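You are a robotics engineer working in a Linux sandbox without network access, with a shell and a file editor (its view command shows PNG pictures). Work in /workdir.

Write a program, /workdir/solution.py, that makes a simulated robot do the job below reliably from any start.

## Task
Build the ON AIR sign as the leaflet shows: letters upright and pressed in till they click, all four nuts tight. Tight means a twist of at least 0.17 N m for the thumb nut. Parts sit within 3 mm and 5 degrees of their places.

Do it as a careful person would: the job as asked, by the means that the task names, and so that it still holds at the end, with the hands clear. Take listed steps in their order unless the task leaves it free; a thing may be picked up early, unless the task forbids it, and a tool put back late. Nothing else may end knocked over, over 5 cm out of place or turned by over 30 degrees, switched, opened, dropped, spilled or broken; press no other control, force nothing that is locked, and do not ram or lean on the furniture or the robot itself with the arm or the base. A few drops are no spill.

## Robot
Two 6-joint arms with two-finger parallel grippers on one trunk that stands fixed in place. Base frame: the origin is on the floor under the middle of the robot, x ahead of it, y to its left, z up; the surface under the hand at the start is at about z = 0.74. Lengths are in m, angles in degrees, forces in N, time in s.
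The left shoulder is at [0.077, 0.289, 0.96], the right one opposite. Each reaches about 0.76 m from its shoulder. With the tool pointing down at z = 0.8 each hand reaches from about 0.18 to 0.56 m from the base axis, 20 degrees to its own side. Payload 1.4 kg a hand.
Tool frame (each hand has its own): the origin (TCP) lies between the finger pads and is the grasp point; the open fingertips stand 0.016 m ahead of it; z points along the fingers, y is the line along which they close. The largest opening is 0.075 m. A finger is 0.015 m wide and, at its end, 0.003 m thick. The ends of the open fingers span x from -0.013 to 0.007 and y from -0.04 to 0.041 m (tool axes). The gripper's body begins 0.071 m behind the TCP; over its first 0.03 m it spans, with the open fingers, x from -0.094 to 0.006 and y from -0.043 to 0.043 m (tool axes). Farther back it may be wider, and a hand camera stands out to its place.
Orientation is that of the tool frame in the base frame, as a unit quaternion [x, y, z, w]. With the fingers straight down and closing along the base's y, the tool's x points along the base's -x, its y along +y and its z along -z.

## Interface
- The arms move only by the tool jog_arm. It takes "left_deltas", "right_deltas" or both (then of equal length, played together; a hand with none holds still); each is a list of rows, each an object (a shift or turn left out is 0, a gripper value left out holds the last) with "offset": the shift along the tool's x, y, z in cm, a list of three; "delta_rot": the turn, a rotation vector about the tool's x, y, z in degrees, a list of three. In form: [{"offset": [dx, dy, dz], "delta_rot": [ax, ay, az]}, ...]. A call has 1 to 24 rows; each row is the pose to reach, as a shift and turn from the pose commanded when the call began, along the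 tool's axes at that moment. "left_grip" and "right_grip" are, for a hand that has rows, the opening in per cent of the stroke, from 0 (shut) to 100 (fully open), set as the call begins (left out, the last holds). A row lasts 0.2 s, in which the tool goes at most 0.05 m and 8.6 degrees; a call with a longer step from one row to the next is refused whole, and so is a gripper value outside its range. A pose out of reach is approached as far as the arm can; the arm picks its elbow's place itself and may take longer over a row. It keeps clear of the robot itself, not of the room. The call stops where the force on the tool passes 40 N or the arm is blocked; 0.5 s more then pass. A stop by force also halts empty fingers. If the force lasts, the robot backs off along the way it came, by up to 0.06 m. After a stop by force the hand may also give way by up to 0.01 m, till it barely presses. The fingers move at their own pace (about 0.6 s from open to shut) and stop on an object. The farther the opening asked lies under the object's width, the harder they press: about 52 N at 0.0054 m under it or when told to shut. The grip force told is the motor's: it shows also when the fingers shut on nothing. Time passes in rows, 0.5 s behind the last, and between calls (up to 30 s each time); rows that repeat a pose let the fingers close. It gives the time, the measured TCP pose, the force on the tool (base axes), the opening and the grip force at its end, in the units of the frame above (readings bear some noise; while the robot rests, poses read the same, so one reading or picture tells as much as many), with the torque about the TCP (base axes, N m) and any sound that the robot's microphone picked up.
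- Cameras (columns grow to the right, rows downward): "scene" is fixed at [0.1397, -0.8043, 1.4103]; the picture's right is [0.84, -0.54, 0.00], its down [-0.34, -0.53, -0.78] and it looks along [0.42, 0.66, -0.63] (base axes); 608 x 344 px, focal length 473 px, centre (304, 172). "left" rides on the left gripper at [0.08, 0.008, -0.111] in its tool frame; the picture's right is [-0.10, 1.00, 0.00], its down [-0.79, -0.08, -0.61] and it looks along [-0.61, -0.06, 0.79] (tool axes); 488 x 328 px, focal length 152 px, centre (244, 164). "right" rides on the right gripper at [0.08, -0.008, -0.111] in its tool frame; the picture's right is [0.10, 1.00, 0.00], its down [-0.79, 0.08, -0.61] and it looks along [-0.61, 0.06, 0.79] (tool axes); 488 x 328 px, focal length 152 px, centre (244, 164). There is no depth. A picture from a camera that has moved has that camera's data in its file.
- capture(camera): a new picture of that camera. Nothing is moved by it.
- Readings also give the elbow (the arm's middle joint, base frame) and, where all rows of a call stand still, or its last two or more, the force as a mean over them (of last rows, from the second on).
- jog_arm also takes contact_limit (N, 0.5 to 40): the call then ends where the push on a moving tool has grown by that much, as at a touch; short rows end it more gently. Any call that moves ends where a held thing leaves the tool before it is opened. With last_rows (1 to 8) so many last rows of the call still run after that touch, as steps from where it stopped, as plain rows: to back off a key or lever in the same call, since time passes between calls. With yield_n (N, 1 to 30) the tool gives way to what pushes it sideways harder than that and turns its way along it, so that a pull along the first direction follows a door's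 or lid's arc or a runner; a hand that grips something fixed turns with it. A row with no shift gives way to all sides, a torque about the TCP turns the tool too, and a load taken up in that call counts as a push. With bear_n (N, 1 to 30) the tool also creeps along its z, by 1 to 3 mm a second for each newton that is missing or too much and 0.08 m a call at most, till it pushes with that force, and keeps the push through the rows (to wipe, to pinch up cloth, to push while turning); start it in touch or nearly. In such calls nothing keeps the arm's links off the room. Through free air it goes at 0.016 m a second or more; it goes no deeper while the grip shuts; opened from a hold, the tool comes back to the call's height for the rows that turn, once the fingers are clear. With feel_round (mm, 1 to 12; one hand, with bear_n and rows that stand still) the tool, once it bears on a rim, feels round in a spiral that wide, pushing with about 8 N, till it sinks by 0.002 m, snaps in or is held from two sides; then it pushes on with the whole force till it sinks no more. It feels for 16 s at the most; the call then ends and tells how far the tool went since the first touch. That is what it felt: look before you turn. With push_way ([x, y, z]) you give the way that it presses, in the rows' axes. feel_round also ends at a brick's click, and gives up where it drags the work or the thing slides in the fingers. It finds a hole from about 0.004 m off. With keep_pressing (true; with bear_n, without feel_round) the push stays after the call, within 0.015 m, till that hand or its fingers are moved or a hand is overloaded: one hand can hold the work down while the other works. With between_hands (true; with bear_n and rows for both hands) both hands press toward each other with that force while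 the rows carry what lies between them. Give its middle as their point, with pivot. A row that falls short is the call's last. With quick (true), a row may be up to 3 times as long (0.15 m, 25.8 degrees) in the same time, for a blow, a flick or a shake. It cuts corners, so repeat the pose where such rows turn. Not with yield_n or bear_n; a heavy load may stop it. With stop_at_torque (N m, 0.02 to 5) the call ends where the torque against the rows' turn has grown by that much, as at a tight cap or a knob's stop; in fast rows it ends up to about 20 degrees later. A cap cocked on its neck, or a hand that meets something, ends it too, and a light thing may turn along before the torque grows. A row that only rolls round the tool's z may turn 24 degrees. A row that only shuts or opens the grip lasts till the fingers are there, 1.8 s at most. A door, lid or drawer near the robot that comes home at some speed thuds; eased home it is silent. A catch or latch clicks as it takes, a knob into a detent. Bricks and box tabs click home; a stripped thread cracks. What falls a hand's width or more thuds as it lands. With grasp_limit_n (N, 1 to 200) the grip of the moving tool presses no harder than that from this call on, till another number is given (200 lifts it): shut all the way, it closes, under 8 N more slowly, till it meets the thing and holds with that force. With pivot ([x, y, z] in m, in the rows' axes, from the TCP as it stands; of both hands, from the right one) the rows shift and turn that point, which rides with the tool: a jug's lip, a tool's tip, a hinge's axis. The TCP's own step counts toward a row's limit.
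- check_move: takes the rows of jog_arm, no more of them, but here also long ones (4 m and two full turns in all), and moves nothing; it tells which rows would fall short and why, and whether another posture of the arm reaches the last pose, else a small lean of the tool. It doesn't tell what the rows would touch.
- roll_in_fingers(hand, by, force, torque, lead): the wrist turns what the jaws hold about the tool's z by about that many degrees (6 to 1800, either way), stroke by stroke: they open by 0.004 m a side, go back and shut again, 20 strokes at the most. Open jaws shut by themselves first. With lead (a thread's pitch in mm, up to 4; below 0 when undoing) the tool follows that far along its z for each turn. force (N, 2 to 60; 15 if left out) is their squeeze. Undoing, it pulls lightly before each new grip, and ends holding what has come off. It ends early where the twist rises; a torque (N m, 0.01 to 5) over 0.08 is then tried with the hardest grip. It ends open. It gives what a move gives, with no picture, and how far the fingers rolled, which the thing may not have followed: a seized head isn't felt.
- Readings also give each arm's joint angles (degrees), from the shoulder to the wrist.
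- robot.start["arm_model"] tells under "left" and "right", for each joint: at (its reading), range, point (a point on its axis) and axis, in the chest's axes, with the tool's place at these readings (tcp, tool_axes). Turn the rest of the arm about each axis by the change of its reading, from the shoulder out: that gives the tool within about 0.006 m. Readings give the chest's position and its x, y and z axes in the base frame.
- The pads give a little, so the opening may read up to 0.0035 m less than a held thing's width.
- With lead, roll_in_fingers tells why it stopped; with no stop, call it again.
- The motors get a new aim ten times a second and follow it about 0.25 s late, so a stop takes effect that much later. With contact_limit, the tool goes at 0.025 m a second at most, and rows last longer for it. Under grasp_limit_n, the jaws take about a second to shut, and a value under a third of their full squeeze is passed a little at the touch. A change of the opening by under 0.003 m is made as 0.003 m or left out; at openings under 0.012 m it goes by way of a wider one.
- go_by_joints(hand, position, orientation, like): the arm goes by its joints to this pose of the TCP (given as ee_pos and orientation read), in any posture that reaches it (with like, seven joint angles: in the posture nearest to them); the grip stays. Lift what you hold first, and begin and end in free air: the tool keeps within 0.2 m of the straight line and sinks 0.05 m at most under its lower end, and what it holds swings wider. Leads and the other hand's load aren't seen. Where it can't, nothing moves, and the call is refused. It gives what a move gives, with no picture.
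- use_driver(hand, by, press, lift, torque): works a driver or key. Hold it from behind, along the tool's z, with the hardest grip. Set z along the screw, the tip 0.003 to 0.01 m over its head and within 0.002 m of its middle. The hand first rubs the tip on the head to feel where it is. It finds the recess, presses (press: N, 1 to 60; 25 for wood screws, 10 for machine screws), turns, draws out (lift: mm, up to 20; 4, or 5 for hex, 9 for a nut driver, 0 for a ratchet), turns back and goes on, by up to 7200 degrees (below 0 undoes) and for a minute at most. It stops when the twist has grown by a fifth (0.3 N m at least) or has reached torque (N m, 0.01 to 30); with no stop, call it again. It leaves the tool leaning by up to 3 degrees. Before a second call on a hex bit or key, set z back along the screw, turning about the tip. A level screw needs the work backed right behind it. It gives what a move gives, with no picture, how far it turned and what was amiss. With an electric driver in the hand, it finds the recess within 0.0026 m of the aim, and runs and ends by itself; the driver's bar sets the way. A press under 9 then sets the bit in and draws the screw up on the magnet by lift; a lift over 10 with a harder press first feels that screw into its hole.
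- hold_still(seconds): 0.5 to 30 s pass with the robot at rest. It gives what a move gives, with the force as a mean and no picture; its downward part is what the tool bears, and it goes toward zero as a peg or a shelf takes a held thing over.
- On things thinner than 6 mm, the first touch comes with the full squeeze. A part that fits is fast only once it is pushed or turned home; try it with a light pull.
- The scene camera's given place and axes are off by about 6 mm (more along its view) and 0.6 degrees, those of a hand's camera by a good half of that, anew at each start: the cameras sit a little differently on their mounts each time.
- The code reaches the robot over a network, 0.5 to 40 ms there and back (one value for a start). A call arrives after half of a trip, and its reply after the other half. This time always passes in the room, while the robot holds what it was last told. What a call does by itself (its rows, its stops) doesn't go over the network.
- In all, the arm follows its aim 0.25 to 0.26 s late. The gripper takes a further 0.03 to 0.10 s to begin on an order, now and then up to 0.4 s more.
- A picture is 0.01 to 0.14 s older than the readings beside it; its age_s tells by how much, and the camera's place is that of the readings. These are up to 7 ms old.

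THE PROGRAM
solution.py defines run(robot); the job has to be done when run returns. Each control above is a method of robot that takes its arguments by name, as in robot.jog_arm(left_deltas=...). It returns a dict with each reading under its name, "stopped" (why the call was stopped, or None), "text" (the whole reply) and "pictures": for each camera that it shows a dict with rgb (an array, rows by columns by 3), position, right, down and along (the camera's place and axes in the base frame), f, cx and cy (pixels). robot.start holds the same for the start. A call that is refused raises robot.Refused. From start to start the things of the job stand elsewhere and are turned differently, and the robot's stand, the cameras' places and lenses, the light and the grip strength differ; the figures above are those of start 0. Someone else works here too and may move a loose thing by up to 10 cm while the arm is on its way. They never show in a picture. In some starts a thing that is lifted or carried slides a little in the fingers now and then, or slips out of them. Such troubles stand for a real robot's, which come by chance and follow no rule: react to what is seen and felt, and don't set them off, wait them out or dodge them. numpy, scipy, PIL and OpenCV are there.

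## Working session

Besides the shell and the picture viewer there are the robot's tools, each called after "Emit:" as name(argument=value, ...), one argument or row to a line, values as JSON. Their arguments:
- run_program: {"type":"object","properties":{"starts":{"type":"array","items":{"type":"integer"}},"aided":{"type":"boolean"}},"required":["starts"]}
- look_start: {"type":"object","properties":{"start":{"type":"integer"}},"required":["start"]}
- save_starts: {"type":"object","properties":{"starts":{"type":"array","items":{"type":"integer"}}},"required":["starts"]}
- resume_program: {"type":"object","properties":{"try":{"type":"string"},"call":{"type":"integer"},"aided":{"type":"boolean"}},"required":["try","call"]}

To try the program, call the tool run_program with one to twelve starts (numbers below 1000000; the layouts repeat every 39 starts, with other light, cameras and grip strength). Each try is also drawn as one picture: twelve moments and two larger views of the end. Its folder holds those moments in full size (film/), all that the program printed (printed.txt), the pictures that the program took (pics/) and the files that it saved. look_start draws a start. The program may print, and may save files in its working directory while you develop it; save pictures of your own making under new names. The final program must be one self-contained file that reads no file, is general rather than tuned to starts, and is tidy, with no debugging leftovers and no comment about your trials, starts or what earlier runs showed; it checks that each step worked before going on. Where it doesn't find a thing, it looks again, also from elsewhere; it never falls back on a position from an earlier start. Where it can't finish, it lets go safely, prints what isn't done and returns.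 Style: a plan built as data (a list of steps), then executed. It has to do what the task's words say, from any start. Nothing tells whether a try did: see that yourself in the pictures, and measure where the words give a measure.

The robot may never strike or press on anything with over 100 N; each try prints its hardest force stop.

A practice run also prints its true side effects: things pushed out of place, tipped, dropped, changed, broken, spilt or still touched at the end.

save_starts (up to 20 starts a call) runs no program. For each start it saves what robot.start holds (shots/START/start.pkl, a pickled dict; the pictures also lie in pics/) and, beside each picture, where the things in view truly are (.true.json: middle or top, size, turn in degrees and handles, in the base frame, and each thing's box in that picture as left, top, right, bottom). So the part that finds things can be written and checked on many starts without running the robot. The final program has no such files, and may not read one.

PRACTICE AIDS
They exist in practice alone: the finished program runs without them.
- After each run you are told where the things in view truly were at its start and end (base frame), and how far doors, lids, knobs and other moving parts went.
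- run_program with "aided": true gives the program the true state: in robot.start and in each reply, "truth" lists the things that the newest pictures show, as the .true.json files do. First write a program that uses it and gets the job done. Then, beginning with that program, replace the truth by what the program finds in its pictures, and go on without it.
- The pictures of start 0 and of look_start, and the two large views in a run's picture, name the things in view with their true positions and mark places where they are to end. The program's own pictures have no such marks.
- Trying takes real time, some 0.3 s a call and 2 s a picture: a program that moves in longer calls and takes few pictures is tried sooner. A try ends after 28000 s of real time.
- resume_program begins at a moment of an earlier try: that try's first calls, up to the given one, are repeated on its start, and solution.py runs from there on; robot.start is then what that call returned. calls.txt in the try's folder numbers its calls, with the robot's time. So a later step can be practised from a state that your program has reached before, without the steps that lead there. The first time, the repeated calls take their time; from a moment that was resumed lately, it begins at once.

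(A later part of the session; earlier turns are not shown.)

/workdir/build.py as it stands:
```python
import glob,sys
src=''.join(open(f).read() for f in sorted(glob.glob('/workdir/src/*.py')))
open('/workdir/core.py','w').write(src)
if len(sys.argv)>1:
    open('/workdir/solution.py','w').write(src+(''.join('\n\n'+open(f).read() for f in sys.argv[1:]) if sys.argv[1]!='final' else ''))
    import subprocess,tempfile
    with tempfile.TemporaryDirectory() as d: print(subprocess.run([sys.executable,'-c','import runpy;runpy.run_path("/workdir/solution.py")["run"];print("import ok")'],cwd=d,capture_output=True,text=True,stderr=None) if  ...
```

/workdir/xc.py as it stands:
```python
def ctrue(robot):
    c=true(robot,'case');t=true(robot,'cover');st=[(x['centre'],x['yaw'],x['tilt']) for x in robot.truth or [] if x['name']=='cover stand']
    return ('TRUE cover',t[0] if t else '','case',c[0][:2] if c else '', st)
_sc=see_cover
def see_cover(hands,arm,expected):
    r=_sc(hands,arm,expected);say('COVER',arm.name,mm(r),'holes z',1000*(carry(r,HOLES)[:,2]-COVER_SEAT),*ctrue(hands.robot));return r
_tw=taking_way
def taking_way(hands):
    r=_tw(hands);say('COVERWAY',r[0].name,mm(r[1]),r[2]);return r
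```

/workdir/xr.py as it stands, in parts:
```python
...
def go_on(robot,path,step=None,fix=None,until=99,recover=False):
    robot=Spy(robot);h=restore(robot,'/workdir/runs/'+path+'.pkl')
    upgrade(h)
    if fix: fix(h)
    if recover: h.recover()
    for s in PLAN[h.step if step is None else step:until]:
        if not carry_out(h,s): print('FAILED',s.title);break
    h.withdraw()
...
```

```bash
cd /workdir && cat > x2.py <<'EOF'
def run(robot): go_on(robot,'086_start166/ck/s3',until=4)
EOF
python3 build.py dev.py xc.py xr.py x2.py && sed -n 174,200p runs/086_start166/log.txt | cut -c1-220
```

```text
import ok
CHECKPOINT s3 120
RELAY_WAY ('A', array([0.8 , 0.12]), inf) (2.0s)
DRAG_WAY ('A', array([0.8 , 0.12]), np.float64(18.5), 'left', 'tilt 56', array([-57.4 , 138.58])) (0.5s)
  #121 215.9 jog_ l n=24  [765.4 135.6 832.9] F [-4.5, 1.8, 1.0] w 0.0 T 0.02 
  #122 216.8 jog_ l n=2  [766.9 134.8 807.4] F [-1.0, -0.3, 1.1] w 0.0 T 0.02 
  #123 capture 30
LOOK  (0.8s)
  #124 218.7 jog_ l n=3  [765.  133.5 790.8] F [0.1, -1.6, 1.3] w 0.0 T 0.01 
  #125 220.8 jog_ l n=8  [764.3 132.4 772.4] F [-4.08, 1.44, 1.16] w 0.0 T 0.03 
ALIGHT (True, array([1.56, 1.43])) (3.6s)
  #126 222.8 jog_ l n=7  [766.9 130.6 767.7] F [-4.03, 1.42, 1.62] w 0.0 T -0.01 
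  #127 224.7 jog_ l n=7  [768.1 129.7 766.1] F [-2.37, 0.82, 3.33] w 0.0 T -0.01 
SINK ((-0.005, -0.009, -0.013), np.float64(1.3), np.float64(3.33)) (4.0s)
TOUCH left None h 1.3 toolxy [0.86 2.72] yaw 0.3 rock -1.8 elbow 27 (7.7s)
  #128 230.0 jog_ l n=24  [699.5 244.1 749.9] F [2.1, -1.3, 0.6] w 0.0 T 0.02 
  #129 231.2 jog_ l n=3  [693.6 255.2 749.5] F [2.3, -1.0, -0.1] w 0.0 T -0.01 
  #130 232.1 jog_ l n=2  [693.7 252.9 749.9] F [-0.3, 0.9, 0.5] w 0.0 T -0.01 
  #131 233.8 jog_ l n=6  [692.  253.  787.1] F [2.4, 0.3, -1.6] w 0.0 T 0.01 
  #132 capture 31
LOOK  (1.1s)
  #133 238.3 jog_ l n=16  [614.7 202.  901.8] F [0.78, 0.24, -0.44] w 0.0 T -0.04 
  #134 capture 32
LOOK  (2.5s)
SETBACK no A is to be seen < carry_out carry_out fit_letter fetch sure_parts
CHECKPOINT r134 134
  #135 243.5 jog_ l n=14  [260.  418.  930.8] F [0.41, 0.21, 0.32] w 0.0 T 0.0 
  #136 245.3 jog_ l n=6  [244.8 400.  925.3] F [1.19, 0.7, 0.46] w 0.0 T -0.03 
```

Emit:
resume_program(
  try="086_start166",
  call=120,
)

```text
start 166: the program ran to its end; ended at 436 s after 108 calls; force stops 0; side effects: none; picture: runs/087_start166/film.png
truly, at the start (base frame, m): sign case middle [0.461, 0.003, 0.768], turned -90.0 degrees; spacer sleeve middle [0.27, -0.216, 0.75], turned 38.0 degrees; spacer sleeve middle [0.307, -0.101, 0.75], turned 123.0 degrees; spacer sleeve middle [0.419, -0.367, 0.75], turned -140.0 degrees; spacer sleeve middle [0.329, -0.211, 0.75], turned -134.0 degrees; clear cover middle [0.565, 0.013, 0.802], turned -87.0 degrees; red letter tile middle [0.307, 0.221, 0.749], turned 64.0 degrees; orange letter tile middle [0.298, 0.357, 0.749], turned -18.0 degrees; yellow letter tile middle [0.785, 0.125, 0.749], turned 101.0 degrees; green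 letter tile middle [0.323, -0.002, 0.749], turned 140.0 degrees; blue letter tile middle [0.376, 0.449, 0.749], turned 40.0 degrees; thumb nut middle [0.63, -0.114, 0.747], turned -2.0 degrees; thumb nut middle [0.318, -0.266, 0.747], turned 125.0 degrees; thumb nut middle [0.513, -0.425, 0.747], turned -43.0 degrees; thumb nut middle [0.453, -0.268, 0.747], turned 10.0 degrees; cover stand middle [0.565, 0.013, 0.752], turned -87.0 degrees
truly, at the end (base frame, m): sign case middle [0.461, 0.003, 0.768], turned -90.0 degrees; spacer sleeve middle [0.27, -0.216, 0.75], turned 38.0 degrees; spacer sleeve middle [0.307, -0.101, 0.75], turned 123.0 degrees; spacer sleeve middle [0.419, -0.367, 0.75], turned -140.0 degrees; spacer sleeve middle [0.329, -0.211, 0.75], turned -134.0 degrees; clear cover middle [0.57, -0.051, 0.802], turned -87.0 degrees; red letter tile middle [0.461, 0.119, 0.766], turned -90.0 degrees; orange letter tile middle [0.461, 0.067, 0.766], turned -90.0 degrees; yellow letter tile middle [0.461, -0.009, 0.766], turned -91.0 degrees; green letter tile middle [0.323, -0.002, 0.749], turned 140.0 degrees; blue letter tile middle [0.376, 0.449, 0.749], turned 40.0 degrees; thumb nut middle [0.63, -0.114, 0.747], turned -2.0 degrees; thumb nut middle [0.318, -0.266, 0.747], turned 125.0 degrees; thumb nut middle [0.513, -0.425, 0.747], turned -43.0 degrees; thumb nut middle [0.453, -0.268, 0.747], turned 10.0 degrees
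```

```bash
cd /workdir && grep -v "^  #.*capture\|^LOOK\|^ALIGHT\|^SINK" runs/087_start166/log.txt | cut -c1-170 | head -90
```

```text
=====STEP 3 press in the letter A cpu 1 real 146 sim 208.0
CHECKPOINT s3 120
RELAY_WAY ('A', array([0.8 , 0.12]), inf) (1.7s)
DRAG_WAY ('A', array([0.8 , 0.12]), np.float64(19.7), 'left', 'tilt 56', array([-57.4 , 138.58])) (0.6s)
  #121 215.7 jog_ l n=24  [765.7 134.2 834. ] F [-1.0, 0.2, 0.8] w 0.0 T 0.02 
  #122 216.6 jog_ l n=2  [766.5 133.6 806.1] F [0.6, -0.2, -0.7] w 0.0 T 0.01 
  #124 218.6 jog_ l n=3  [764.8 132.2 784.8] F [-2.9, 1.2, 1.1] w 0.0 T -0.03 
  #125 220.3 jog_ l n=6  [766.1 131.6 774.2] F [-4.92, 0.85, 1.06] w 0.0 T -0.01 
  #126 222.4 jog_ l n=8  [769.5 128.7 768.7] F [-0.12, 0.12, 1.25] w 0.0 T 0.01 
  #127 224.3 jog_ l n=7  [770.3 128.3 767. ] F [0.01, 0.14, 2.95] w 0.0 T -0.02 
TOUCH left None h 2.2 toolxy [1.19 3.06] yaw -0.0 rock -1.5 elbow 25 (4.6s)
  #128 225.9 jog_ l n=5  [760.6 137.2 766.1] F [2.8, -1.1, 0.8] w 0.0 T 0.0 
  #129 226.8 jog_ l n=2  [761.1 135.9 767.2] F [1.0, -0.1, -0.2] w 0.0 T 0.02 
  #130 228.5 jog_ l n=6  [758.9 137.4 798. ] F [0.5, -0.5, -2.1] w 0.0 T 0.0 
RELAY_WAY ('A', array([0.8 , 0.11]), inf) (1.7s)
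DRAG_WAY ('A', array([0.8 , 0.11]), np.float64(20.5), 'left', 'tilt 56', array([-63.14, 152.44])) (0.7s)
DRAG_WAY ('A', array([0.8 , 0.11]), np.float64(20.5), 'left', 'tilt 56', array([-63.14, 152.44])) (0.7s)
DRAG_WAY ('A', array([0.8 , 0.11]), np.float64(8.2), 'left', 'tilt 63', array([-74.25,  74.25])) (1.6s)
DRAG_WAY ('A', array([0.8 , 0.11]), np.float64(8.2), 'left', 'tilt 63', array([-74.25,  74.25])) (1.6s)
DRAG_WAY ('A', array([0.8 , 0.11]), np.float64(8.2), 'left', 'tilt 63', array([-74.25,  74.25])) (1.7s)
DRAG_WAY ('A', array([0.8 , 0.11]), np.float64(8.2), 'left', 'tilt 63', array([-74.25,  74.25])) (1.6s)
DRAG_WAY ('A', array([0.8 , 0.11]), np.float64(8.2), 'left', 'tilt 63', array([-74.25,  74.25])) (1.6s)
DRAG_WAY ('A', array([0.8 , 0.11]), np.float64(8.2), 'left', 'tilt 63', array([-74.25,  74.25])) (1.7s)
DRAG_WAY ('A', array([0.8 , 0.11]), np.float64(8.2), 'left', 'tilt 63', array([-74.25,  74.25])) (1.7s)
DRAG_WAY ('A', array([0.8 , 0.11]), np.float64(8.2), 'left', 'tilt 63', array([-74.25,  74.25])) (1.6s)
DRAG_WAY ('A', array([0.8 , 0.11]), np.float64(9.1), 'left', 'tilt 63', array([-74.25,  74.25])) (1.7s)
DRAG_WAY ('A', array([0.8 , 0.11]), np.float64(9.5), 'left', 'tilt 63', array([-57.4 , 138.58])) (1.5s)
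DRAG_WAY ('A', array([0.8 , 0.11]), np.float64(9.5), 'left', 'tilt 63', array([-57.4 , 138.58])) (1.4s)
DRAG_WAY ('A', array([0.8 , 0.11]), np.float64(12.0), 'left', 'tilt 63', array([-74.25,  74.25])) (1.4s)
DRAG_WAY ('A', array([0.8 , 0.11]), np.float64(13.7), 'left', 'tilt 63', array([-57.4 , 138.58])) (1.4s)
DRAG_WAY ('A', array([0.8 , 0.11]), np.float64(15.9), 'left', 'tilt 63', array([-57.4 , 138.58])) (1.4s)
DRAG_WAY ('A', array([0.8 , 0.11]), np.float64(15.0), 'left', 'tilt 63', array([-57.4 , 138.58])) (1.3s)
DRAG_WAY ('A', array([0.8 , 0.11]), np.float64(22.6), 'left', 'tilt 56', array([-63.14, 152.44])) (0.7s)
DRAG_WAY ('A', array([0.8 , 0.11]), np.float64(51.0), 'left', 'tilt 63', array([-22.96,  55.43])) (0.3s)
DRAG_WAY ('A', array([0.8 , 0.11]), np.float64(23.9), 'left', 'tilt 56', array([-80.36, 194.01])) (0.8s)
DRAG_WAY ('A', array([0.8 , 0.11]), np.float64(55.8), 'left', 'tilt 63', array([-40.18,  97.01])) (0.6s)
DRAG_WAY ('A', array([0.8 , 0.11]), np.float64(49.3), 'left', 'tilt 56', array([  0., 180.])) (0.3s)
DRAG_WAY ('A', array([0.8 , 0.11]), np.float64(56.6), 'left', 'tilt 63', array([-86.1 , 207.87])) (0.8s)
DRAG_WAY ('A', array([0.8 , 0.11]), np.float64(54.5), 'left', 'tilt 63', array([-22.96,  55.43])) (0.5s)
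DRAG_WAY ('A', array([0.8 , 0.11]), np.float64(49.3), 'left', 'tilt 56', array([  0., 180.])) (0.3s)
DRAG_WAY ('A', array([0.8 , 0.11]), np.float64(53.0), 'left', 'tilt 63', array([-40.18,  97.01])) (0.7s)
DRAG_WAY ('A', array([0.8 , 0.11]), np.float64(54.5), 'left', 'tilt 63', array([-22.96,  55.43])) (0.6s)
DRAG_WAY ('A', array([0.8 , 0.11]), np.float64(49.3), 'left', 'tilt 56', array([  0., 180.])) (0.3s)
DRAG_WAY ('A', array([0.8 , 0.11]), np.float64(53.0), 'left', 'tilt 63', array([-40.18,  97.01])) (0.7s)
DRAG_WAY ('A', array([0.8 , 0.11]), np.float64(54.5), 'left', 'tilt 63', array([-22.96,  55.43])) (0.5s)
DRAG_WAY ('A', array([0.8 , 0.11]), np.float64(49.3), 'left', 'tilt 56', array([  0., 180.])) (0.3s)
DRAG_WAY ('A', array([0.8 , 0.11]), np.float64(53.0), 'left', 'tilt 63', array([-40.18,  97.01])) (0.7s)
DRAG_WAY ('A', array([0.8 , 0.11]), np.float64(54.5), 'left', 'tilt 63', array([-22.96,  55.43])) (0.5s)
DRAG_WAY ('A', array([0.8 , 0.11]), np.float64(49.3), 'left', 'tilt 56', array([  0., 180.])) (0.3s)
  #132 262.6 jog_ l n=18  [565.5  91.6 891.2] F [0.2, 0.9, 0.6] w 0.0 T 0.02 
  #133 263.6 jog_ l n=1 {'grasp_limit_n': 200, 'left_grip': 48.0} [565.5  91.1 889.5] F [1.12, -0.21, 0.34] w 0.0358 T -0.01 
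  #134 267.1 jog_ r n=15  [563.7 -92.3 939.6] F [-2.36, -0.77, -1.05] w 0.0749 T 0.02 
  #136 270.9 jog_ r n=16  [ 272.6 -417.8  927.5] F [1.63, -0.29, 0.17] w 0.0749 T -0.01 
  #137 272.8 jog_ l n=7  [562.5  93.2 845.3] F [1.4, 0.0, 0.5] w 0.0358 T 0.02 
  #138 274.3 jog_ l n=5 {'grasp_limit_n': 200, 'left_grip': 0.0} [562.8  93.7 843.7] F [-3.02, -0.04, 0.03] w 0.0048 T 0.03 
  #139 275.9 jog_ l n=5  [561.2  96.3 847.2] F [-1.69, -0.11, -2.27] w 0.0048 T 0.01 
  #140 277.4 jog_ l n=5  [560.4  94.9 846.2] F [3.7, -0.27, -1.55] w 0.0048 T 0.01 
  #141 281.1 jog_ l n=16  [565.8  30.  846.9] F [-1.87, 0.77, -1.85] w 0.0048 T -0.02 
  #142 282.2 jog_ l n=3  [566.8  25.6 844.6] F [-1.4, 0.0, -0.8] w 0.0048 T 0.04 
  #143 283.1 jog_ l n=1 {'grasp_limit_n': 200, 'left_grip': 48.0} [567.7  23.2 847.3] F [-3.18, 1.11, -0.18] w 0.0358 T 0.01 
  #144 284.9 jog_ l n=6  [571.   21.  889.3] F [-0.5, 0.1, -1.0] w 0.0358 T -0.01 
  #145 288.8 jog_ l n=17  [263.4 417.4 929.5] F [0.65, 0.56, 0.5] w 0.0358 T -0.02 
  #146 292.6 jog_ r n=16  [575.1 -82.3 939.1] F [-0.53, 0.16, -0.26] w 0.0749 T 0.0 
  #148 294.1 jog_ r n=4  [567.8 -90.4 895.1] F [4.13, 2.29, -0.25] w 0.0749 T -0.02 
MAKE_ROOM True slid [  2.1  -65.96  -0.  ] moved [-0. -0.  0.] stand [582.55 -55.56 740.     0.     0.    91.83] TRUE cover  case  []
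RELAY_WAY ('A', array([0.8 , 0.11]), inf) (1.9s)
DRAG_WAY ('A', array([0.8 , 0.11]), np.float64(10.7), 'left', 'tilt 63', array([-57.4 , 138.58])) (1.5s)
  #150 302.7 jog_ r n=16  [ 276.8 -419.5  930.4] F [1.43, -0.52, 0.13] w 0.0749 T 0.02 
  #151 303.6 jog_ l n=1 {'grasp_limit_n': 200, 'left_grip': 0.0} [262.5 417.3 929.4] F [0.72, -0.12, -0.05] w 0.0 T 0.02 
  #152 308.6 jog_ l n=22  [772.6 128.9 799. ] F [-3.4, 0.8, 0.7] w 0.0 T -0.05 
  #154 310.7 jog_ l n=3  [773.4 127.  785.6] F [-2.7, 0.1, 1.2] w 0.0 T -0.04 
  #155 312.6 jog_ l n=7  [774.6 130.1 769.7] F [-4.39, 1.12, 1.32] w 0.0 T 0.0 
  #156 314.6 jog_ l n=7  [774.3 127.9 764.8] F [-3.86, 0.92, 1.92] w 0.0 T 0.02 
  #157 316.7 jog_ l n=8  [774.1 128.1 763.2] F [-0.78, 0.24, 2.85] w 0.0 T 0.02 
TOUCH left None h 1.1 toolxy [ 0.22 -1.16] yaw -0.1 rock -1.8 elbow 36 (4.7s)
  #158 322.0 jog_ l n=24  [719.  240.8 763. ] F [1.8, -1.5, 2.2] w 0.0 T 0.01 
  #159 323.3 jog_ l n=4  [712.5 256.1 762.9] F [2.8, -1.2, 1.2] w 0.0 T 0.02 
  #160 324.2 jog_ l n=2  [712.8 254.5 763.8] F [-0.6, -0.7, 0.8] w 0.0 T 0.02 
  #161 326.0 jog_ l n=6  [712.  255.3 800.9] F [2.1, 0.4, -1.2] w 0.0 T 0.01 
RELAY_WAY ('A', array([0.74, 0.24]), 6.9, 'left', 49, 0.042, array([0.3 , 0.06])) (0.4s)
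  #163 330.4 jog_ l n=13  [716.5 251.8 800.7] F [-3.53, 0.39, 0.47] w 0.0 T -0.01 
  #164 331.5 jog_ l n=1 {'grasp_limit_n': 200, 'left_grip': 80.0} [717.6 251.6 803.4] F [-2.15, 0.38, 0.06] w 0.0598 T 0.01 
  #166 333.7 jog_ l n=3  [722.3 250.1 772.5] F [0.4, 0.4, 0.7] w 0.0598 T -0.05 
  #167 335.6 jog_ l n=7  [723.8 248.2 765.2] F [0.49, 0.03, 0.68] w 0.0598 T -0.02 
  #168 336.7 jog_ l n=3  [715.4 249.1 762.1] F [5.2, -0.4, -1.7] w 0.0598 T 0.03 
  #169 338.6 jog_ l n=7  [716.6 248.5 755.1] F [-3.28, 0.57, 1.01] w 0.0598 T -0.05 
  #170 340.4 jog_ l n=6  [720.2 247.5 752.7] F [-5.85, 0.37, 2.84] w 0.0598 T -0.06 
TOUCH left None h 1.4 toolxy [-0.86 -0.85] yaw 0.0 rock -1.2 elbow 46 (4.4s)
  #171 341.5 jog_ l n=3  [710.3 249.2 765.5] F [2.9, -0.8, -0.1] w 0.0598 T 0.0 
  #172 343.6 jog_ l n=8  [714.1 248.4 756.9] F [-3.89, 0.72, 0.74] w 0.0598 T 0.0 
```

```bash
cd /workdir && cat pic.py; ls runs/087_start166/ck | head -40 | tr '\n' ' '; grep -n "capture" runs/087_start166/log.txt | head -5; cat rp.py
```

```text
"""pic.py run k1 k2 ... -> v/a.png"""
import sys,glob,mont
run=sys.argv[1];fs=[x for x in sorted(glob.glob(f'/workdir/runs/{run}/pics/*.png'),key=lambda x:int(x.split('/')[-1].split('_')[0])) if '/000_' not in x]
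fs=fs[-len(glob.glob(f'/workdir/runs/{run}/ck/[0-9]*.pkl')):]
ks=[int(k) for k in sys.argv[2:] if ',' not in k];crop=[tuple(map(int,k.split(','))) for k in sys.argv[2:] if ',' in k]
mont.mont([fs[k-1 if k>0 else k] for k in ks],'/workdir/v/a.png',2 if len(ks)<=4 else 3,(1.3 if len(ks)<=4 else 1) if not crop else 440/(crop[0][2]-crop[0][0]),crop[0] if crop else None)
1.pkl 10.pkl 11.pkl 12.pkl 13.pkl 14.pkl 15.pkl 2.pkl 3.pkl 4.pkl 5.pkl 6.pkl 7.pkl 8.pkl 9.pkl s3.pkl 7:  #123 capture 1
19:  #131 capture 2
59:  #135 capture 3
71:  #147 capture 4
73:  #149 capture 5
"""replay: h,arm,view=look(run,k)"""
import pickle,glob,core,dbg,numpy as np,cv2
from core import *
from PIL import Image
class U(pickle.Unpickler):
    def persistent_load(s,n): return getattr(core,n)
def state(run,tag):
    h=U(open(f'/workdir/runs/{run}/ck/{tag}.pkl','rb')).load()[1];b=h.bench.__dict__
    if 'slid' not in b: b.update(slid=np.zeros(3),moved=np.zeros(3),decoys=collections.defaultdict(list),missing=collections.defaultdict(list),surveyed=True)
    return h
def look(run,k):
    h=state(run,k);f=[x for x in sorted(glob.glob(f'/workdir/runs/{run}/pics/*.png'),key=lambda x:int(x.split('/')[-1].split('_')[0])) if '/000_' not in x][k-1-len(glob.glob(f'/workdir/runs/{run}/ck/[0-9]*.pkl'))]
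    arm=h.arms[h.cam=='right'];p=dict(h.meta,rgb=np.array(Image.open(f).convert('RGB')))
    v=View(p,arm.tool@arm.mount,arm.tool,arm.opening,arm.joints,arm.slack);v.raw=p["rgb"]
    return h,arm,v
def mm(T):
    s=as_step(T);return np.r_[1000*s[:3],s[3:]]
```

```bash
cd /workdir && python3 pic.py 087_start166 1 2 5 6
```

```text
(no output)
```

View /workdir/v/a.png

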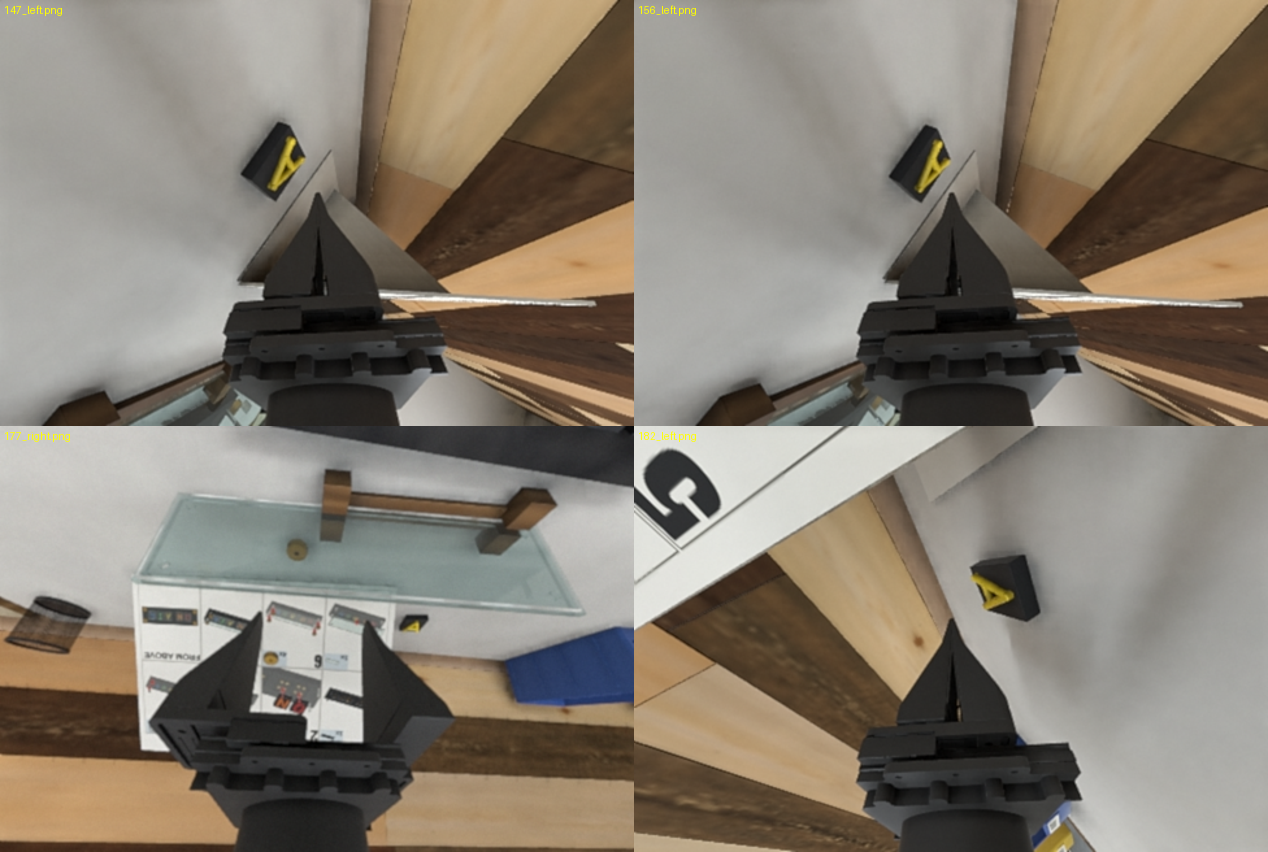

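```bash
cd /workdir && cp src_086/e_route.py src_086/f_hands.py src/ && cat src/g_cover.py
```

```text
# ---------------------------------------------------------------------------------------------
# The cover: pinched by its top edge, leant on the far studs, let down on a finger, nudged home
# ---------------------------------------------------------------------------------------------

COVER_BITE = 0.025
COVER_OPENING = 0.036
COVER_EASED = 0.006
PANE_SHADE = 0.72
SLIDES, PULLS = np.unique(np.outer((-1, 1), (0, 0.04, 0.07, 0.15, 0.19, 0.225))), (0, -0.016, 0.016, -0.032, 0.032)
OFF_BLOCK = COVER[-1, X] - STAND_BAR[-1, X]
STAND_LEEWAY = 0.035
COVER_ON_STUDS = STUD_TOP + COVER_THICKNESS / 2
COVER_RIM = along(COVER[[1, 3, 7, 5, 1]], 0.02)[0]
NEAR_EDGE = shift(0, COVER[0, Y], COVER[0, Z])
SAFE_TILT, LEAN_SHORT = 12, 0.0025
HOLES = np.array([(x, y, -COVER_THICKNESS / 2) for x, y in STUDS])
LEANS, TILTS = np.array([0, 4, 8, 12, 16, 20, 25]), np.array([8, 12, 16, 20, 24, 28, 32])


def cover_holds():
    """Tool poses on the cover's top edge that keep the hand's body off it, and how much each strains the pinch."""
    poses, costs = [], []
    for x, slant, flip in itertools.product(np.arange(-0.12, 0.121, 0.02), range(-80, 81, 10), (0, 180)):
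        pose = turn(Z, slant) @ turn(X, -90) @ turn(Z, flip)
        pose = shift(x, COVER[0, 1] + COVER_BITE - carry(pose, FINGER_FACE)[:, 1].max()) @ pose
        balls = carry(pose, HAND_BALLS[:, :3])
        if (norm((np.abs(balls) - COVER[-1]).clip(0)) - HAND_BALLS[:, 3]).min() > 0.004 and pose[1, 3] > COVER[0, 1] - 0.002:
            poses.append(pose)
            costs.append((x / 0.04) ** 2 + abs(slant) / 40)
    return np.array(poses), np.array(costs)


def facing(pose):
    """A pose, or its twin, with the y axis pointing away from the robot."""
    return pose @ turn(Z, 180 * (pose[0, 1] < 0))


def tipped_cover(stand, lean):
    """The cover's pose (or poses) when its stand is tipped toward the robot."""
    return facing(stand) @ shift(y=STAND[0, 1]) @ turn(X, lean) @ shift(y=-STAND[0, 1]) @ COVER_IN_STAND


def leaning_cover(case, tilt):
    """The cover's pose (or poses) with its far holes over the far studs and its near edge raised."""
    far = STUDS[0][1]
    return facing(case) @ shift(0, far, STUD_TOP) @ turn(X, -tilt) @ shift(0, -far, COVER_THICKNESS / 2)


def bearing(case, hold, tilt, flatter, opening):
    """The tool's pose, still at its first tilt, when the leaning cover has come down to a flatter one and
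    has its near edge on the lower finger of the opened jaws."""
    edge = leaning_cover(case, flatter) @ NEAR_EDGE @ turn(X, flatter - tilt)
    return edge @ shift(z=(opening - COVER_THICKNESS) / 2) @ inverse(NEAR_EDGE) @ hold


def letting_down(case, hold, tilt, steeper, bite=COVER_BITE):
    """The tool's poses when, with open jaws, the lower finger has let the cover down flat, has sunk from
    under it, and has been drawn out while turning `steeper`."""
    flat, level = bearing(case, hold, tilt, 0, STROKE), leaning_cover(case, 0)
    tip = level @ NEAR_EDGE @ turn(X, -tilt) @ shift(y=bite)
    away = shift(*-(bite * np.cos(np.radians(tilt)) + 0.007) * level[:3, Y])
    return flat, shift(z=-0.008) @ flat, shift(z=-0.008) @ away @ tip @ turn(X, -steeper) @ inverse(tip) @ flat


def cover_costs(hands, arm, tools, opening):
    return hands.costs(arm, tools, opening, "cover", (0.001, 0.012, 2.2))


def laying_ways(hands, arm, holds):
    """For each hold, the cost of laying the cover with it, the tilt and how much steeper the hand leaves."""
    case, steepers = hands.bench.case, np.array([0, 12, 24, 36])
    lean = cover_costs(hands, arm, leaning_cover(case, TILTS)[:, None] @ holds, COVER_THICKNESS) + (TILTS[:, None] / 16) ** 3
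    costs = np.full((len(TILTS), len(steepers), len(holds)), np.inf)
    for index, tilt in enumerate(TILTS):
        useful = np.isfinite(lean[index])
        if useful.any():
            ways = np.array([letting_down(case, holds[useful], tilt, steeper) for steeper in steepers])
            sunk, out = (cover_costs(hands, arm, tools, STROKE) for tools in (ways[0, 1], ways[:, 2]))
            costs[index][:, useful] = lean[index, useful] + 0.5 * (sunk + out) + steepers[:, None] / 24
    tilt, steeper = np.unravel_index(costs.reshape(-1, len(holds)).argmin(axis=0), costs.shape[:2])
    return costs.min(axis=(0, 1)), TILTS[tilt], steepers[steeper]


def taking_way(hands):
    """The arm that takes the cover, its hold, how far it has to tip the stand to reach, and how it lays it."""
    (holds, hold_costs), ways = cover_holds(), []
    for arm in hands.arms:
        pinched = tipped_cover(hands.bench.stand, LEANS)[:, None] @ holds
        met = pinched.copy()
        met[..., :3, 3] = place_of(pinched[0])
        take = cover_costs(hands, arm, met, COVER_OPENING) + (LEANS[:, None] / 6) ** 1.5
        take += 0.5 * strain(arm.joints_for(shift(-0.006, 0, 0.025) @ met))
        useful = np.flatnonzero(np.isfinite(take.min(axis=0)))
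        if len(useful):
            costs, tilts, steepers = laying_ways(hands, arm, holds[useful])
            costs += take.min(axis=0)[useful] + hold_costs[useful]
            best = costs.argmin()
            ways.append((costs[best], arm, holds[useful[best]], LEANS[take[:, useful[best]].argmin()], (tilts[best], steepers[best])))
    cost, *way = min(ways, key=lambda way: way[0], default=[np.inf])
    if not np.isfinite(cost):
        raise Setback("the cover cannot be reached")
    return way


def hole_errors(cover):
    """For a cover's pose in the case's frame, the way from each hole to its seat on a stud."""
    return HOLES * (1, 1, 0) + (0, 0, COVER_SEAT) - carry(cover, HOLES)


def see_cover(hands, arm, expected):
    """The pose of the cover, over the case or on it, in the case's frame. `expected` is in that frame too."""
    view, other = arm.picture(), hands.other(arm)
    hand = [carry(other.tool, shape) for shape in [on_finger(FINGER, sign, other.opening) for sign in (-1, 1)] + [GRIPPER_BODY]]
    fits = []
    for x, y in itertools.product((0, -0.012, 0.012, -0.024, 0.024), (0, -0.012, 0.012)):
        start = hands.bench.case @ expected @ shift(x, y)
        fits.append(fit_cover(view, PANE, start, spread(0.008, (5, 2, 3)), hand, (8, 5, 3, 2, 1.5), PANE_SHADE))
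        if fits[0].share() > 0.85:
            break
    fit = max(fits, key=lambda fit: fit.agreed.sum())
    if fit.agreed.sum() < 35 or fit.share() < 0.6:
        raise Setback("the cover is not seen where it should be")
    seen = inverse(view.tool) @ fit.pose
    case = hands.bench.see_case(arm, view, hand, fit.pose)
    cover = inverse(hands.bench.case if case is None else case) @ view.tool @ seen
    if hole_errors(cover)[:, Z].max() > 0.013:
        raise Setback("the cover is not seen over the studs")
    return cover


def pinch_cover(hands, arm, hold, lean):
    """Shuts the fingers on the top edge of the standing cover."""
    bench = hands.bench
    pinched = tipped_cover(bench.stand, lean) @ hold
    met = frame(pinched[:3, :3], place_of(tipped_cover(bench.stand, 0) @ hold))
    above = arm.way_up(arm.joints_for(met), met[2, 3] + 0.04)
    hands.travel(arm, above[-1], COVER_OPENING)
    before = bench.stand
    if not bench.see_stand([hands.watch(carry(before @ COVER_IN_STAND, COVER_RIM), [hands.other(arm)]).picture()]):
        raise Setback("the cover is not where it was")
    if flat_gap(before, bench.stand) > 0.008:
        raise Setback("the cover has been moved")
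    hands.rest(hands.other(arm))
    arm.follow(above[::-1])
    arm.follow(arm.line(pinched), opening=0, rest=3, grasp_limit_n=200)
    if not 0.001 < arm.opening < 0.008:
        raise Setback("the cover is not in the fingers")


def shifting_ways(hands):
    """The ways to pull the standing cover across with its stand and then slide it along, that touch nothing else.
    Each is a cost, the arm, its hold, and how far the cover has then been slid and the stand moved in all.
    A cover that has left one of the blocks pushes the stand along when it comes back."""
    bench, (holds, hold_costs) = hands.bench, cover_holds()
    things = [(bench.case, CASE), (bench.leaflet, LEAFLET)] + [(part.pose, shape_of(part.kind)) for part in bench.loose]
    things = spatial.KDTree(np.vstack([carry(pose, surface_points(corners, 0.005))[:, :2] for pose, corners in things]))
    blocks = carry(bench.rack, np.vstack([surface_points(piece) for piece in STAND_PIECES]))
    edge, tools = carry(bench.stand @ COVER_IN_STAND, COVER_RIM), tipped_cover(bench.stand, 0) @ holds

    def costs_after(by):
        return np.array([cover_costs(hands, arm, shift(*by) @ tools, COVER_OPENING) +
                         0.5 * strain(arm.joints_for(shift(*by + (-0.006, 0, 0.025)) @ tools)) for arm in hands.arms])

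    at_first = costs_after(np.zeros(3)) + hold_costs
    for slid, moved in itertools.product(np.outer(SLIDES, bench.stand[:3, X]), np.outer(PULLS, bench.stand[:3, Y])):
        pull, by = moved - bench.moved, moved - bench.moved + slid - bench.slid
        outward = bench.slid / max(norm(bench.slid), 1e-6)
        pushed = outward * min(slid @ outward - OFF_BLOCK, 0) * (norm(bench.slid) > OFF_BLOCK - 0.01)
        swept = [np.vstack([blocks, edge]) + way for way in np.linspace(0, pull, 4)]
        swept += [np.vstack([edge + way, blocks + pull + push]) for way, push in zip(np.linspace(pull, by, 12), np.linspace(0, pushed, 12))]
        gaps, costs = [things.query(points[:, :2])[0].min() for points in swept], at_first + costs_after(by)
        if norm(by) > 0.01 and min(gaps) >= min(gaps[0] - 0.001, 0.008) and np.isfinite(costs.min()):
            yield costs.min() / 4 + 30 * (norm(by) + norm(pushed)), *hands.cheapest(costs, holds, ""), slid, moved


def look_at_stand(hands):
    hands.bench.see_rack(hands.look(hands.watch(carry(hands.bench.rack, STAND), hands.arms))[0])


def make_room(hands, trouble):
    """Shifts the standing cover if that lessens some trouble, given as a function. Tells whether it did."""
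    bench, least, best = hands.bench, trouble() - 3, None
    before = bench.stand, bench.slid, bench.moved
    for cost, arm, hold, slid, moved in list(shifting_ways(hands)) if bench.cover_in_stand else ():
        bench.shift_cover(slid, moved)
        cost += trouble()
        bench.stand, bench.slid, bench.moved = before
        if cost < least:
            least, best = cost, (arm, hold, slid, moved)
    if best is None:
        return False
    arm, hold, slid, moved = best
    pinch_cover(hands, arm, hold, 0)
    start, pull, by = arm.tool, moved - bench.moved, moved - bench.moved + slid - bench.slid
    for way in (np.zeros(3), pull, by):
        arm.glide(shift(*way[:2], COVER_EASED) @ start, pace=0.15, rest=2)
    arm.glide(shift(*by) @ start)
    bench.shift_cover(slid, moved)
    arm.grip(COVER_OPENING)
    arm.rise(0.04)
    hands.rest(arm)
    bench.see_stand([hands.watch(carry(bench.stand @ COVER_IN_STAND, COVER_RIM), hands.arms).picture()])
    look_at_stand(hands)
    return True


def take_cover(hands):
    """Draws the cover out of its stand."""
    arm, hold, lean, laying = taking_way(hands)
    pinch_cover(hands, arm, hold, lean)
    arm.load, hands.bench.cover_in_stand = Load("cover", inverse(hold), COVER_THICKNESS, laying=laying), False
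    arm.rise(0.035)


def lay_cover(hands, arm):
    """Leans the held cover on the far studs a little short, and bears down so that it slides until they catch its
    holes. Eases the jaws so that it flattens while wedged in them, opens them, and draws the lower finger out."""
    bench, watcher, (tilt, steeper) = hands.bench, hands.other(arm), arm.load.laying

    def leaning(height):
        short = shift(*-LEAN_SHORT * facing(bench.case)[:2, Y], height)
        return short @ leaning_cover(bench.case, tilt) @ inverse(arm.load.pose)

    hands.travel(arm, arm.joints_for(leaning(0.022)))
    hands.watch(carry(arm.tool @ arm.load.pose, COVER_RIM), [watcher])
    for height, tolerance in ((0.012, 0.004), (0.005, 0.0015)):
        cover = see_cover(hands, watcher, inverse(bench.case) @ arm.tool @ arm.load.pose)
        arm.load.pose = inverse(arm.tool) @ bench.case @ cover
        Descent(arm, leaning(height), carry(arm.load.pose, HOLES)).alight((tolerance, 0.003))
    hands.rest(watcher)
    hold = inverse(arm.load.pose)
    bite, flatter = max(COVER_BITE, carry(hold, FINGER_FACE)[:, Y].max() - COVER[0, Y]), min(tilt, SAFE_TILT)
    wedge = COVER_THICKNESS + bite * np.tan(np.radians(tilt - flatter))
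    wedged, (flat, sunk, out) = bearing(bench.case, hold, tilt, flatter, wedge), letting_down(bench.case, hold, tilt, steeper, bite)
    arm.glide(leaning(-0.002))
    arm.glide(shift(z=-0.002) @ wedged, trust=0.0, pace=0.06)
    for opening, pose in zip(np.linspace(max(wedge, 0.012), STROKE, 4), [wedged, *between(wedged, flat, 3)]):
        arm.follow([arm.joints_for(pose)], trust=0.0, opening=opening)
    arm.load, bench.cover = None, shift(z=COVER_ON_STUDS)
    arm.glide(sunk)
    arm.glide(out)
    arm.rise(0.05)


def nudge_cover(hands, holes, way, beyond):
    """Pushes the cover's edge with the side of the fingertips, one way along an axis of the case, until
    some of its holes have dropped or gone a little beyond their studs."""
    bench, depth = hands.bench, 0.008
    edge = carry(bench.case @ bench.cover, np.where(way, -way * COVER[-1], HOLES[holes].mean(axis=0) * (0.9, 0.9, -1)))
    ahead = bench.case[:3, :3] @ way
    tips = carry(PRESSES, np.vstack([on_finger(FINGER_BALLS[:, :3], sign, 0) for sign in (-1, 1)]))
    tools = PRESSES.copy()
    tools[:, :3, 3] += edge - (0, 0, depth) - np.outer(np.where(tips[..., 2] < depth + 0.002, tips @ ahead, -1).max(axis=1) + 0.009, ahead)
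    costs = [hands.press_costs(arm, tools) + PRESS_TILTS / 15 for arm in hands.arms]
    arm, tool = hands.cheapest(costs, tools, "the cover's edge cannot be reached")
    hands.travel(arm, hands.hover(arm, tool, 0.03), 0.0)
    watcher = hands.watch(carry(bench.case @ bench.cover, COVER_RIM), [hands.other(arm)])
    arm.glide(tool)
    arm.glide(shift(*(0.004 * ahead)) @ tool)
    per_metre = (arm.joints_for(shift(*(0.01 * ahead)) @ tool) - arm.joints_for(tool)) / 0.01
    for _ in range(16):
        bench.cover = see_cover(hands, watcher, bench.cover)
        errors = hole_errors(bench.cover)[holes].mean(axis=0)
        left = errors @ way + beyond
        if left < 0.0004 or errors[2] > -0.005 or place_of(arm.tool - tool) @ ahead > 0.035:
            break
        arm.send([arm.joints + arm.lead + per_metre * np.clip(0.6 * left, 0.001, 0.005)])
    arm.glide(shift(*(-0.004 * ahead)) @ arm.tool)
    arm.follow(arm.way_up(arm.joints, tool[2, 3] + 0.03))
    bench.cover = see_cover(hands, watcher, bench.cover)
    hands.rest(watcher)


def seat_cover(hands):
    """Nudges the cover wherever it still lies on a stud, until its holes have dropped over all four."""
    bench = hands.bench
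    for arm in hands.arms:
        hands.rest(arm)
    expected = shift(z=COVER_ON_STUDS) if bench.cover is None else bench.cover
    bench.cover = see_cover(hands, hands.watch(carry(bench.case @ expected, COVER_RIM), hands.arms), expected)
    for _ in range(14):
        errors = hole_errors(bench.cover)
        if errors[:, Z].min() > -0.005 and norm(errors[:, :2]).max() < 0.008:
            return
        raised = errors[:, 2] < errors[:, 2].min() + 0.006
        ends = [raised & (side * HOLES[:, 0] > 0) for side in (-1, 1)]
        choices = [(raised, X)] + [(end, Y) for end in ends if end.any()]
        holes, axis = max(choices, key=lambda choice: abs(errors[choice[0], choice[1]].mean()))
        error = errors[holes, axis].mean()
        nudge_cover(hands, holes, np.sign(error) * np.eye(3)[axis], 0.001 * (abs(error) < 0.001))
    raise Setback("the cover does not drop over the studs")


def fit_cover_on_studs(hands):
    """Brings the cover from wherever it is to its seat on the sleeves."""
    if hands.bench.cover_in_stand:
        take_cover(hands)
    for arm in hands.arms:
        if arm.load:
            lay_cover(hands, arm)
    seat_cover(hands)
    look_at_stand(hands)


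def return_stand(hands):
    """Slides the empty stand back by one of its blocks, if it has got far from where it stood."""
    bench, holds = hands.bench, holds_of("block")
    for _ in range(3):
        if flat_gap(bench.stand, bench.home) < STAND_LEEWAY:
            return
        back = shift(*place_of(bench.home - bench.stand))
        cheeks = bench.stand @ np.array([shift(x, y) for x in (-0.09, 0.09) for y in (-0.014, 0.014)])
        tools = np.array([cheek @ hold.pose for hold in holds for cheek in cheeks])
        costs = [hands.hold_costs(arm, cheeks, holds, PICK_ROOM, None).ravel() + strain(arm.joints_for(back @ tools)) for arm in hands.arms]
        arm, tool = hands.cheapest(costs, tools, "the stand cannot be reached")
        hands.travel(arm, hands.hover(arm, tool), holds[0].width + PICK_ROOM)
        Descent(arm, tool).alight((0.004, 0.004))
        arm.grip(0, GRIP_FORCE)
        if abs(arm.opening - holds[0].width) < 0.006:
            arm.glide(back @ tool, pace=0.15, rest=2)
            bench.stand = back @ bench.stand
        arm.grip(holds[0].width + PICK_ROOM)
        arm.rise(HOVER)
        look_at_stand(hands)
    raise Setback("the stand does not go back")
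```

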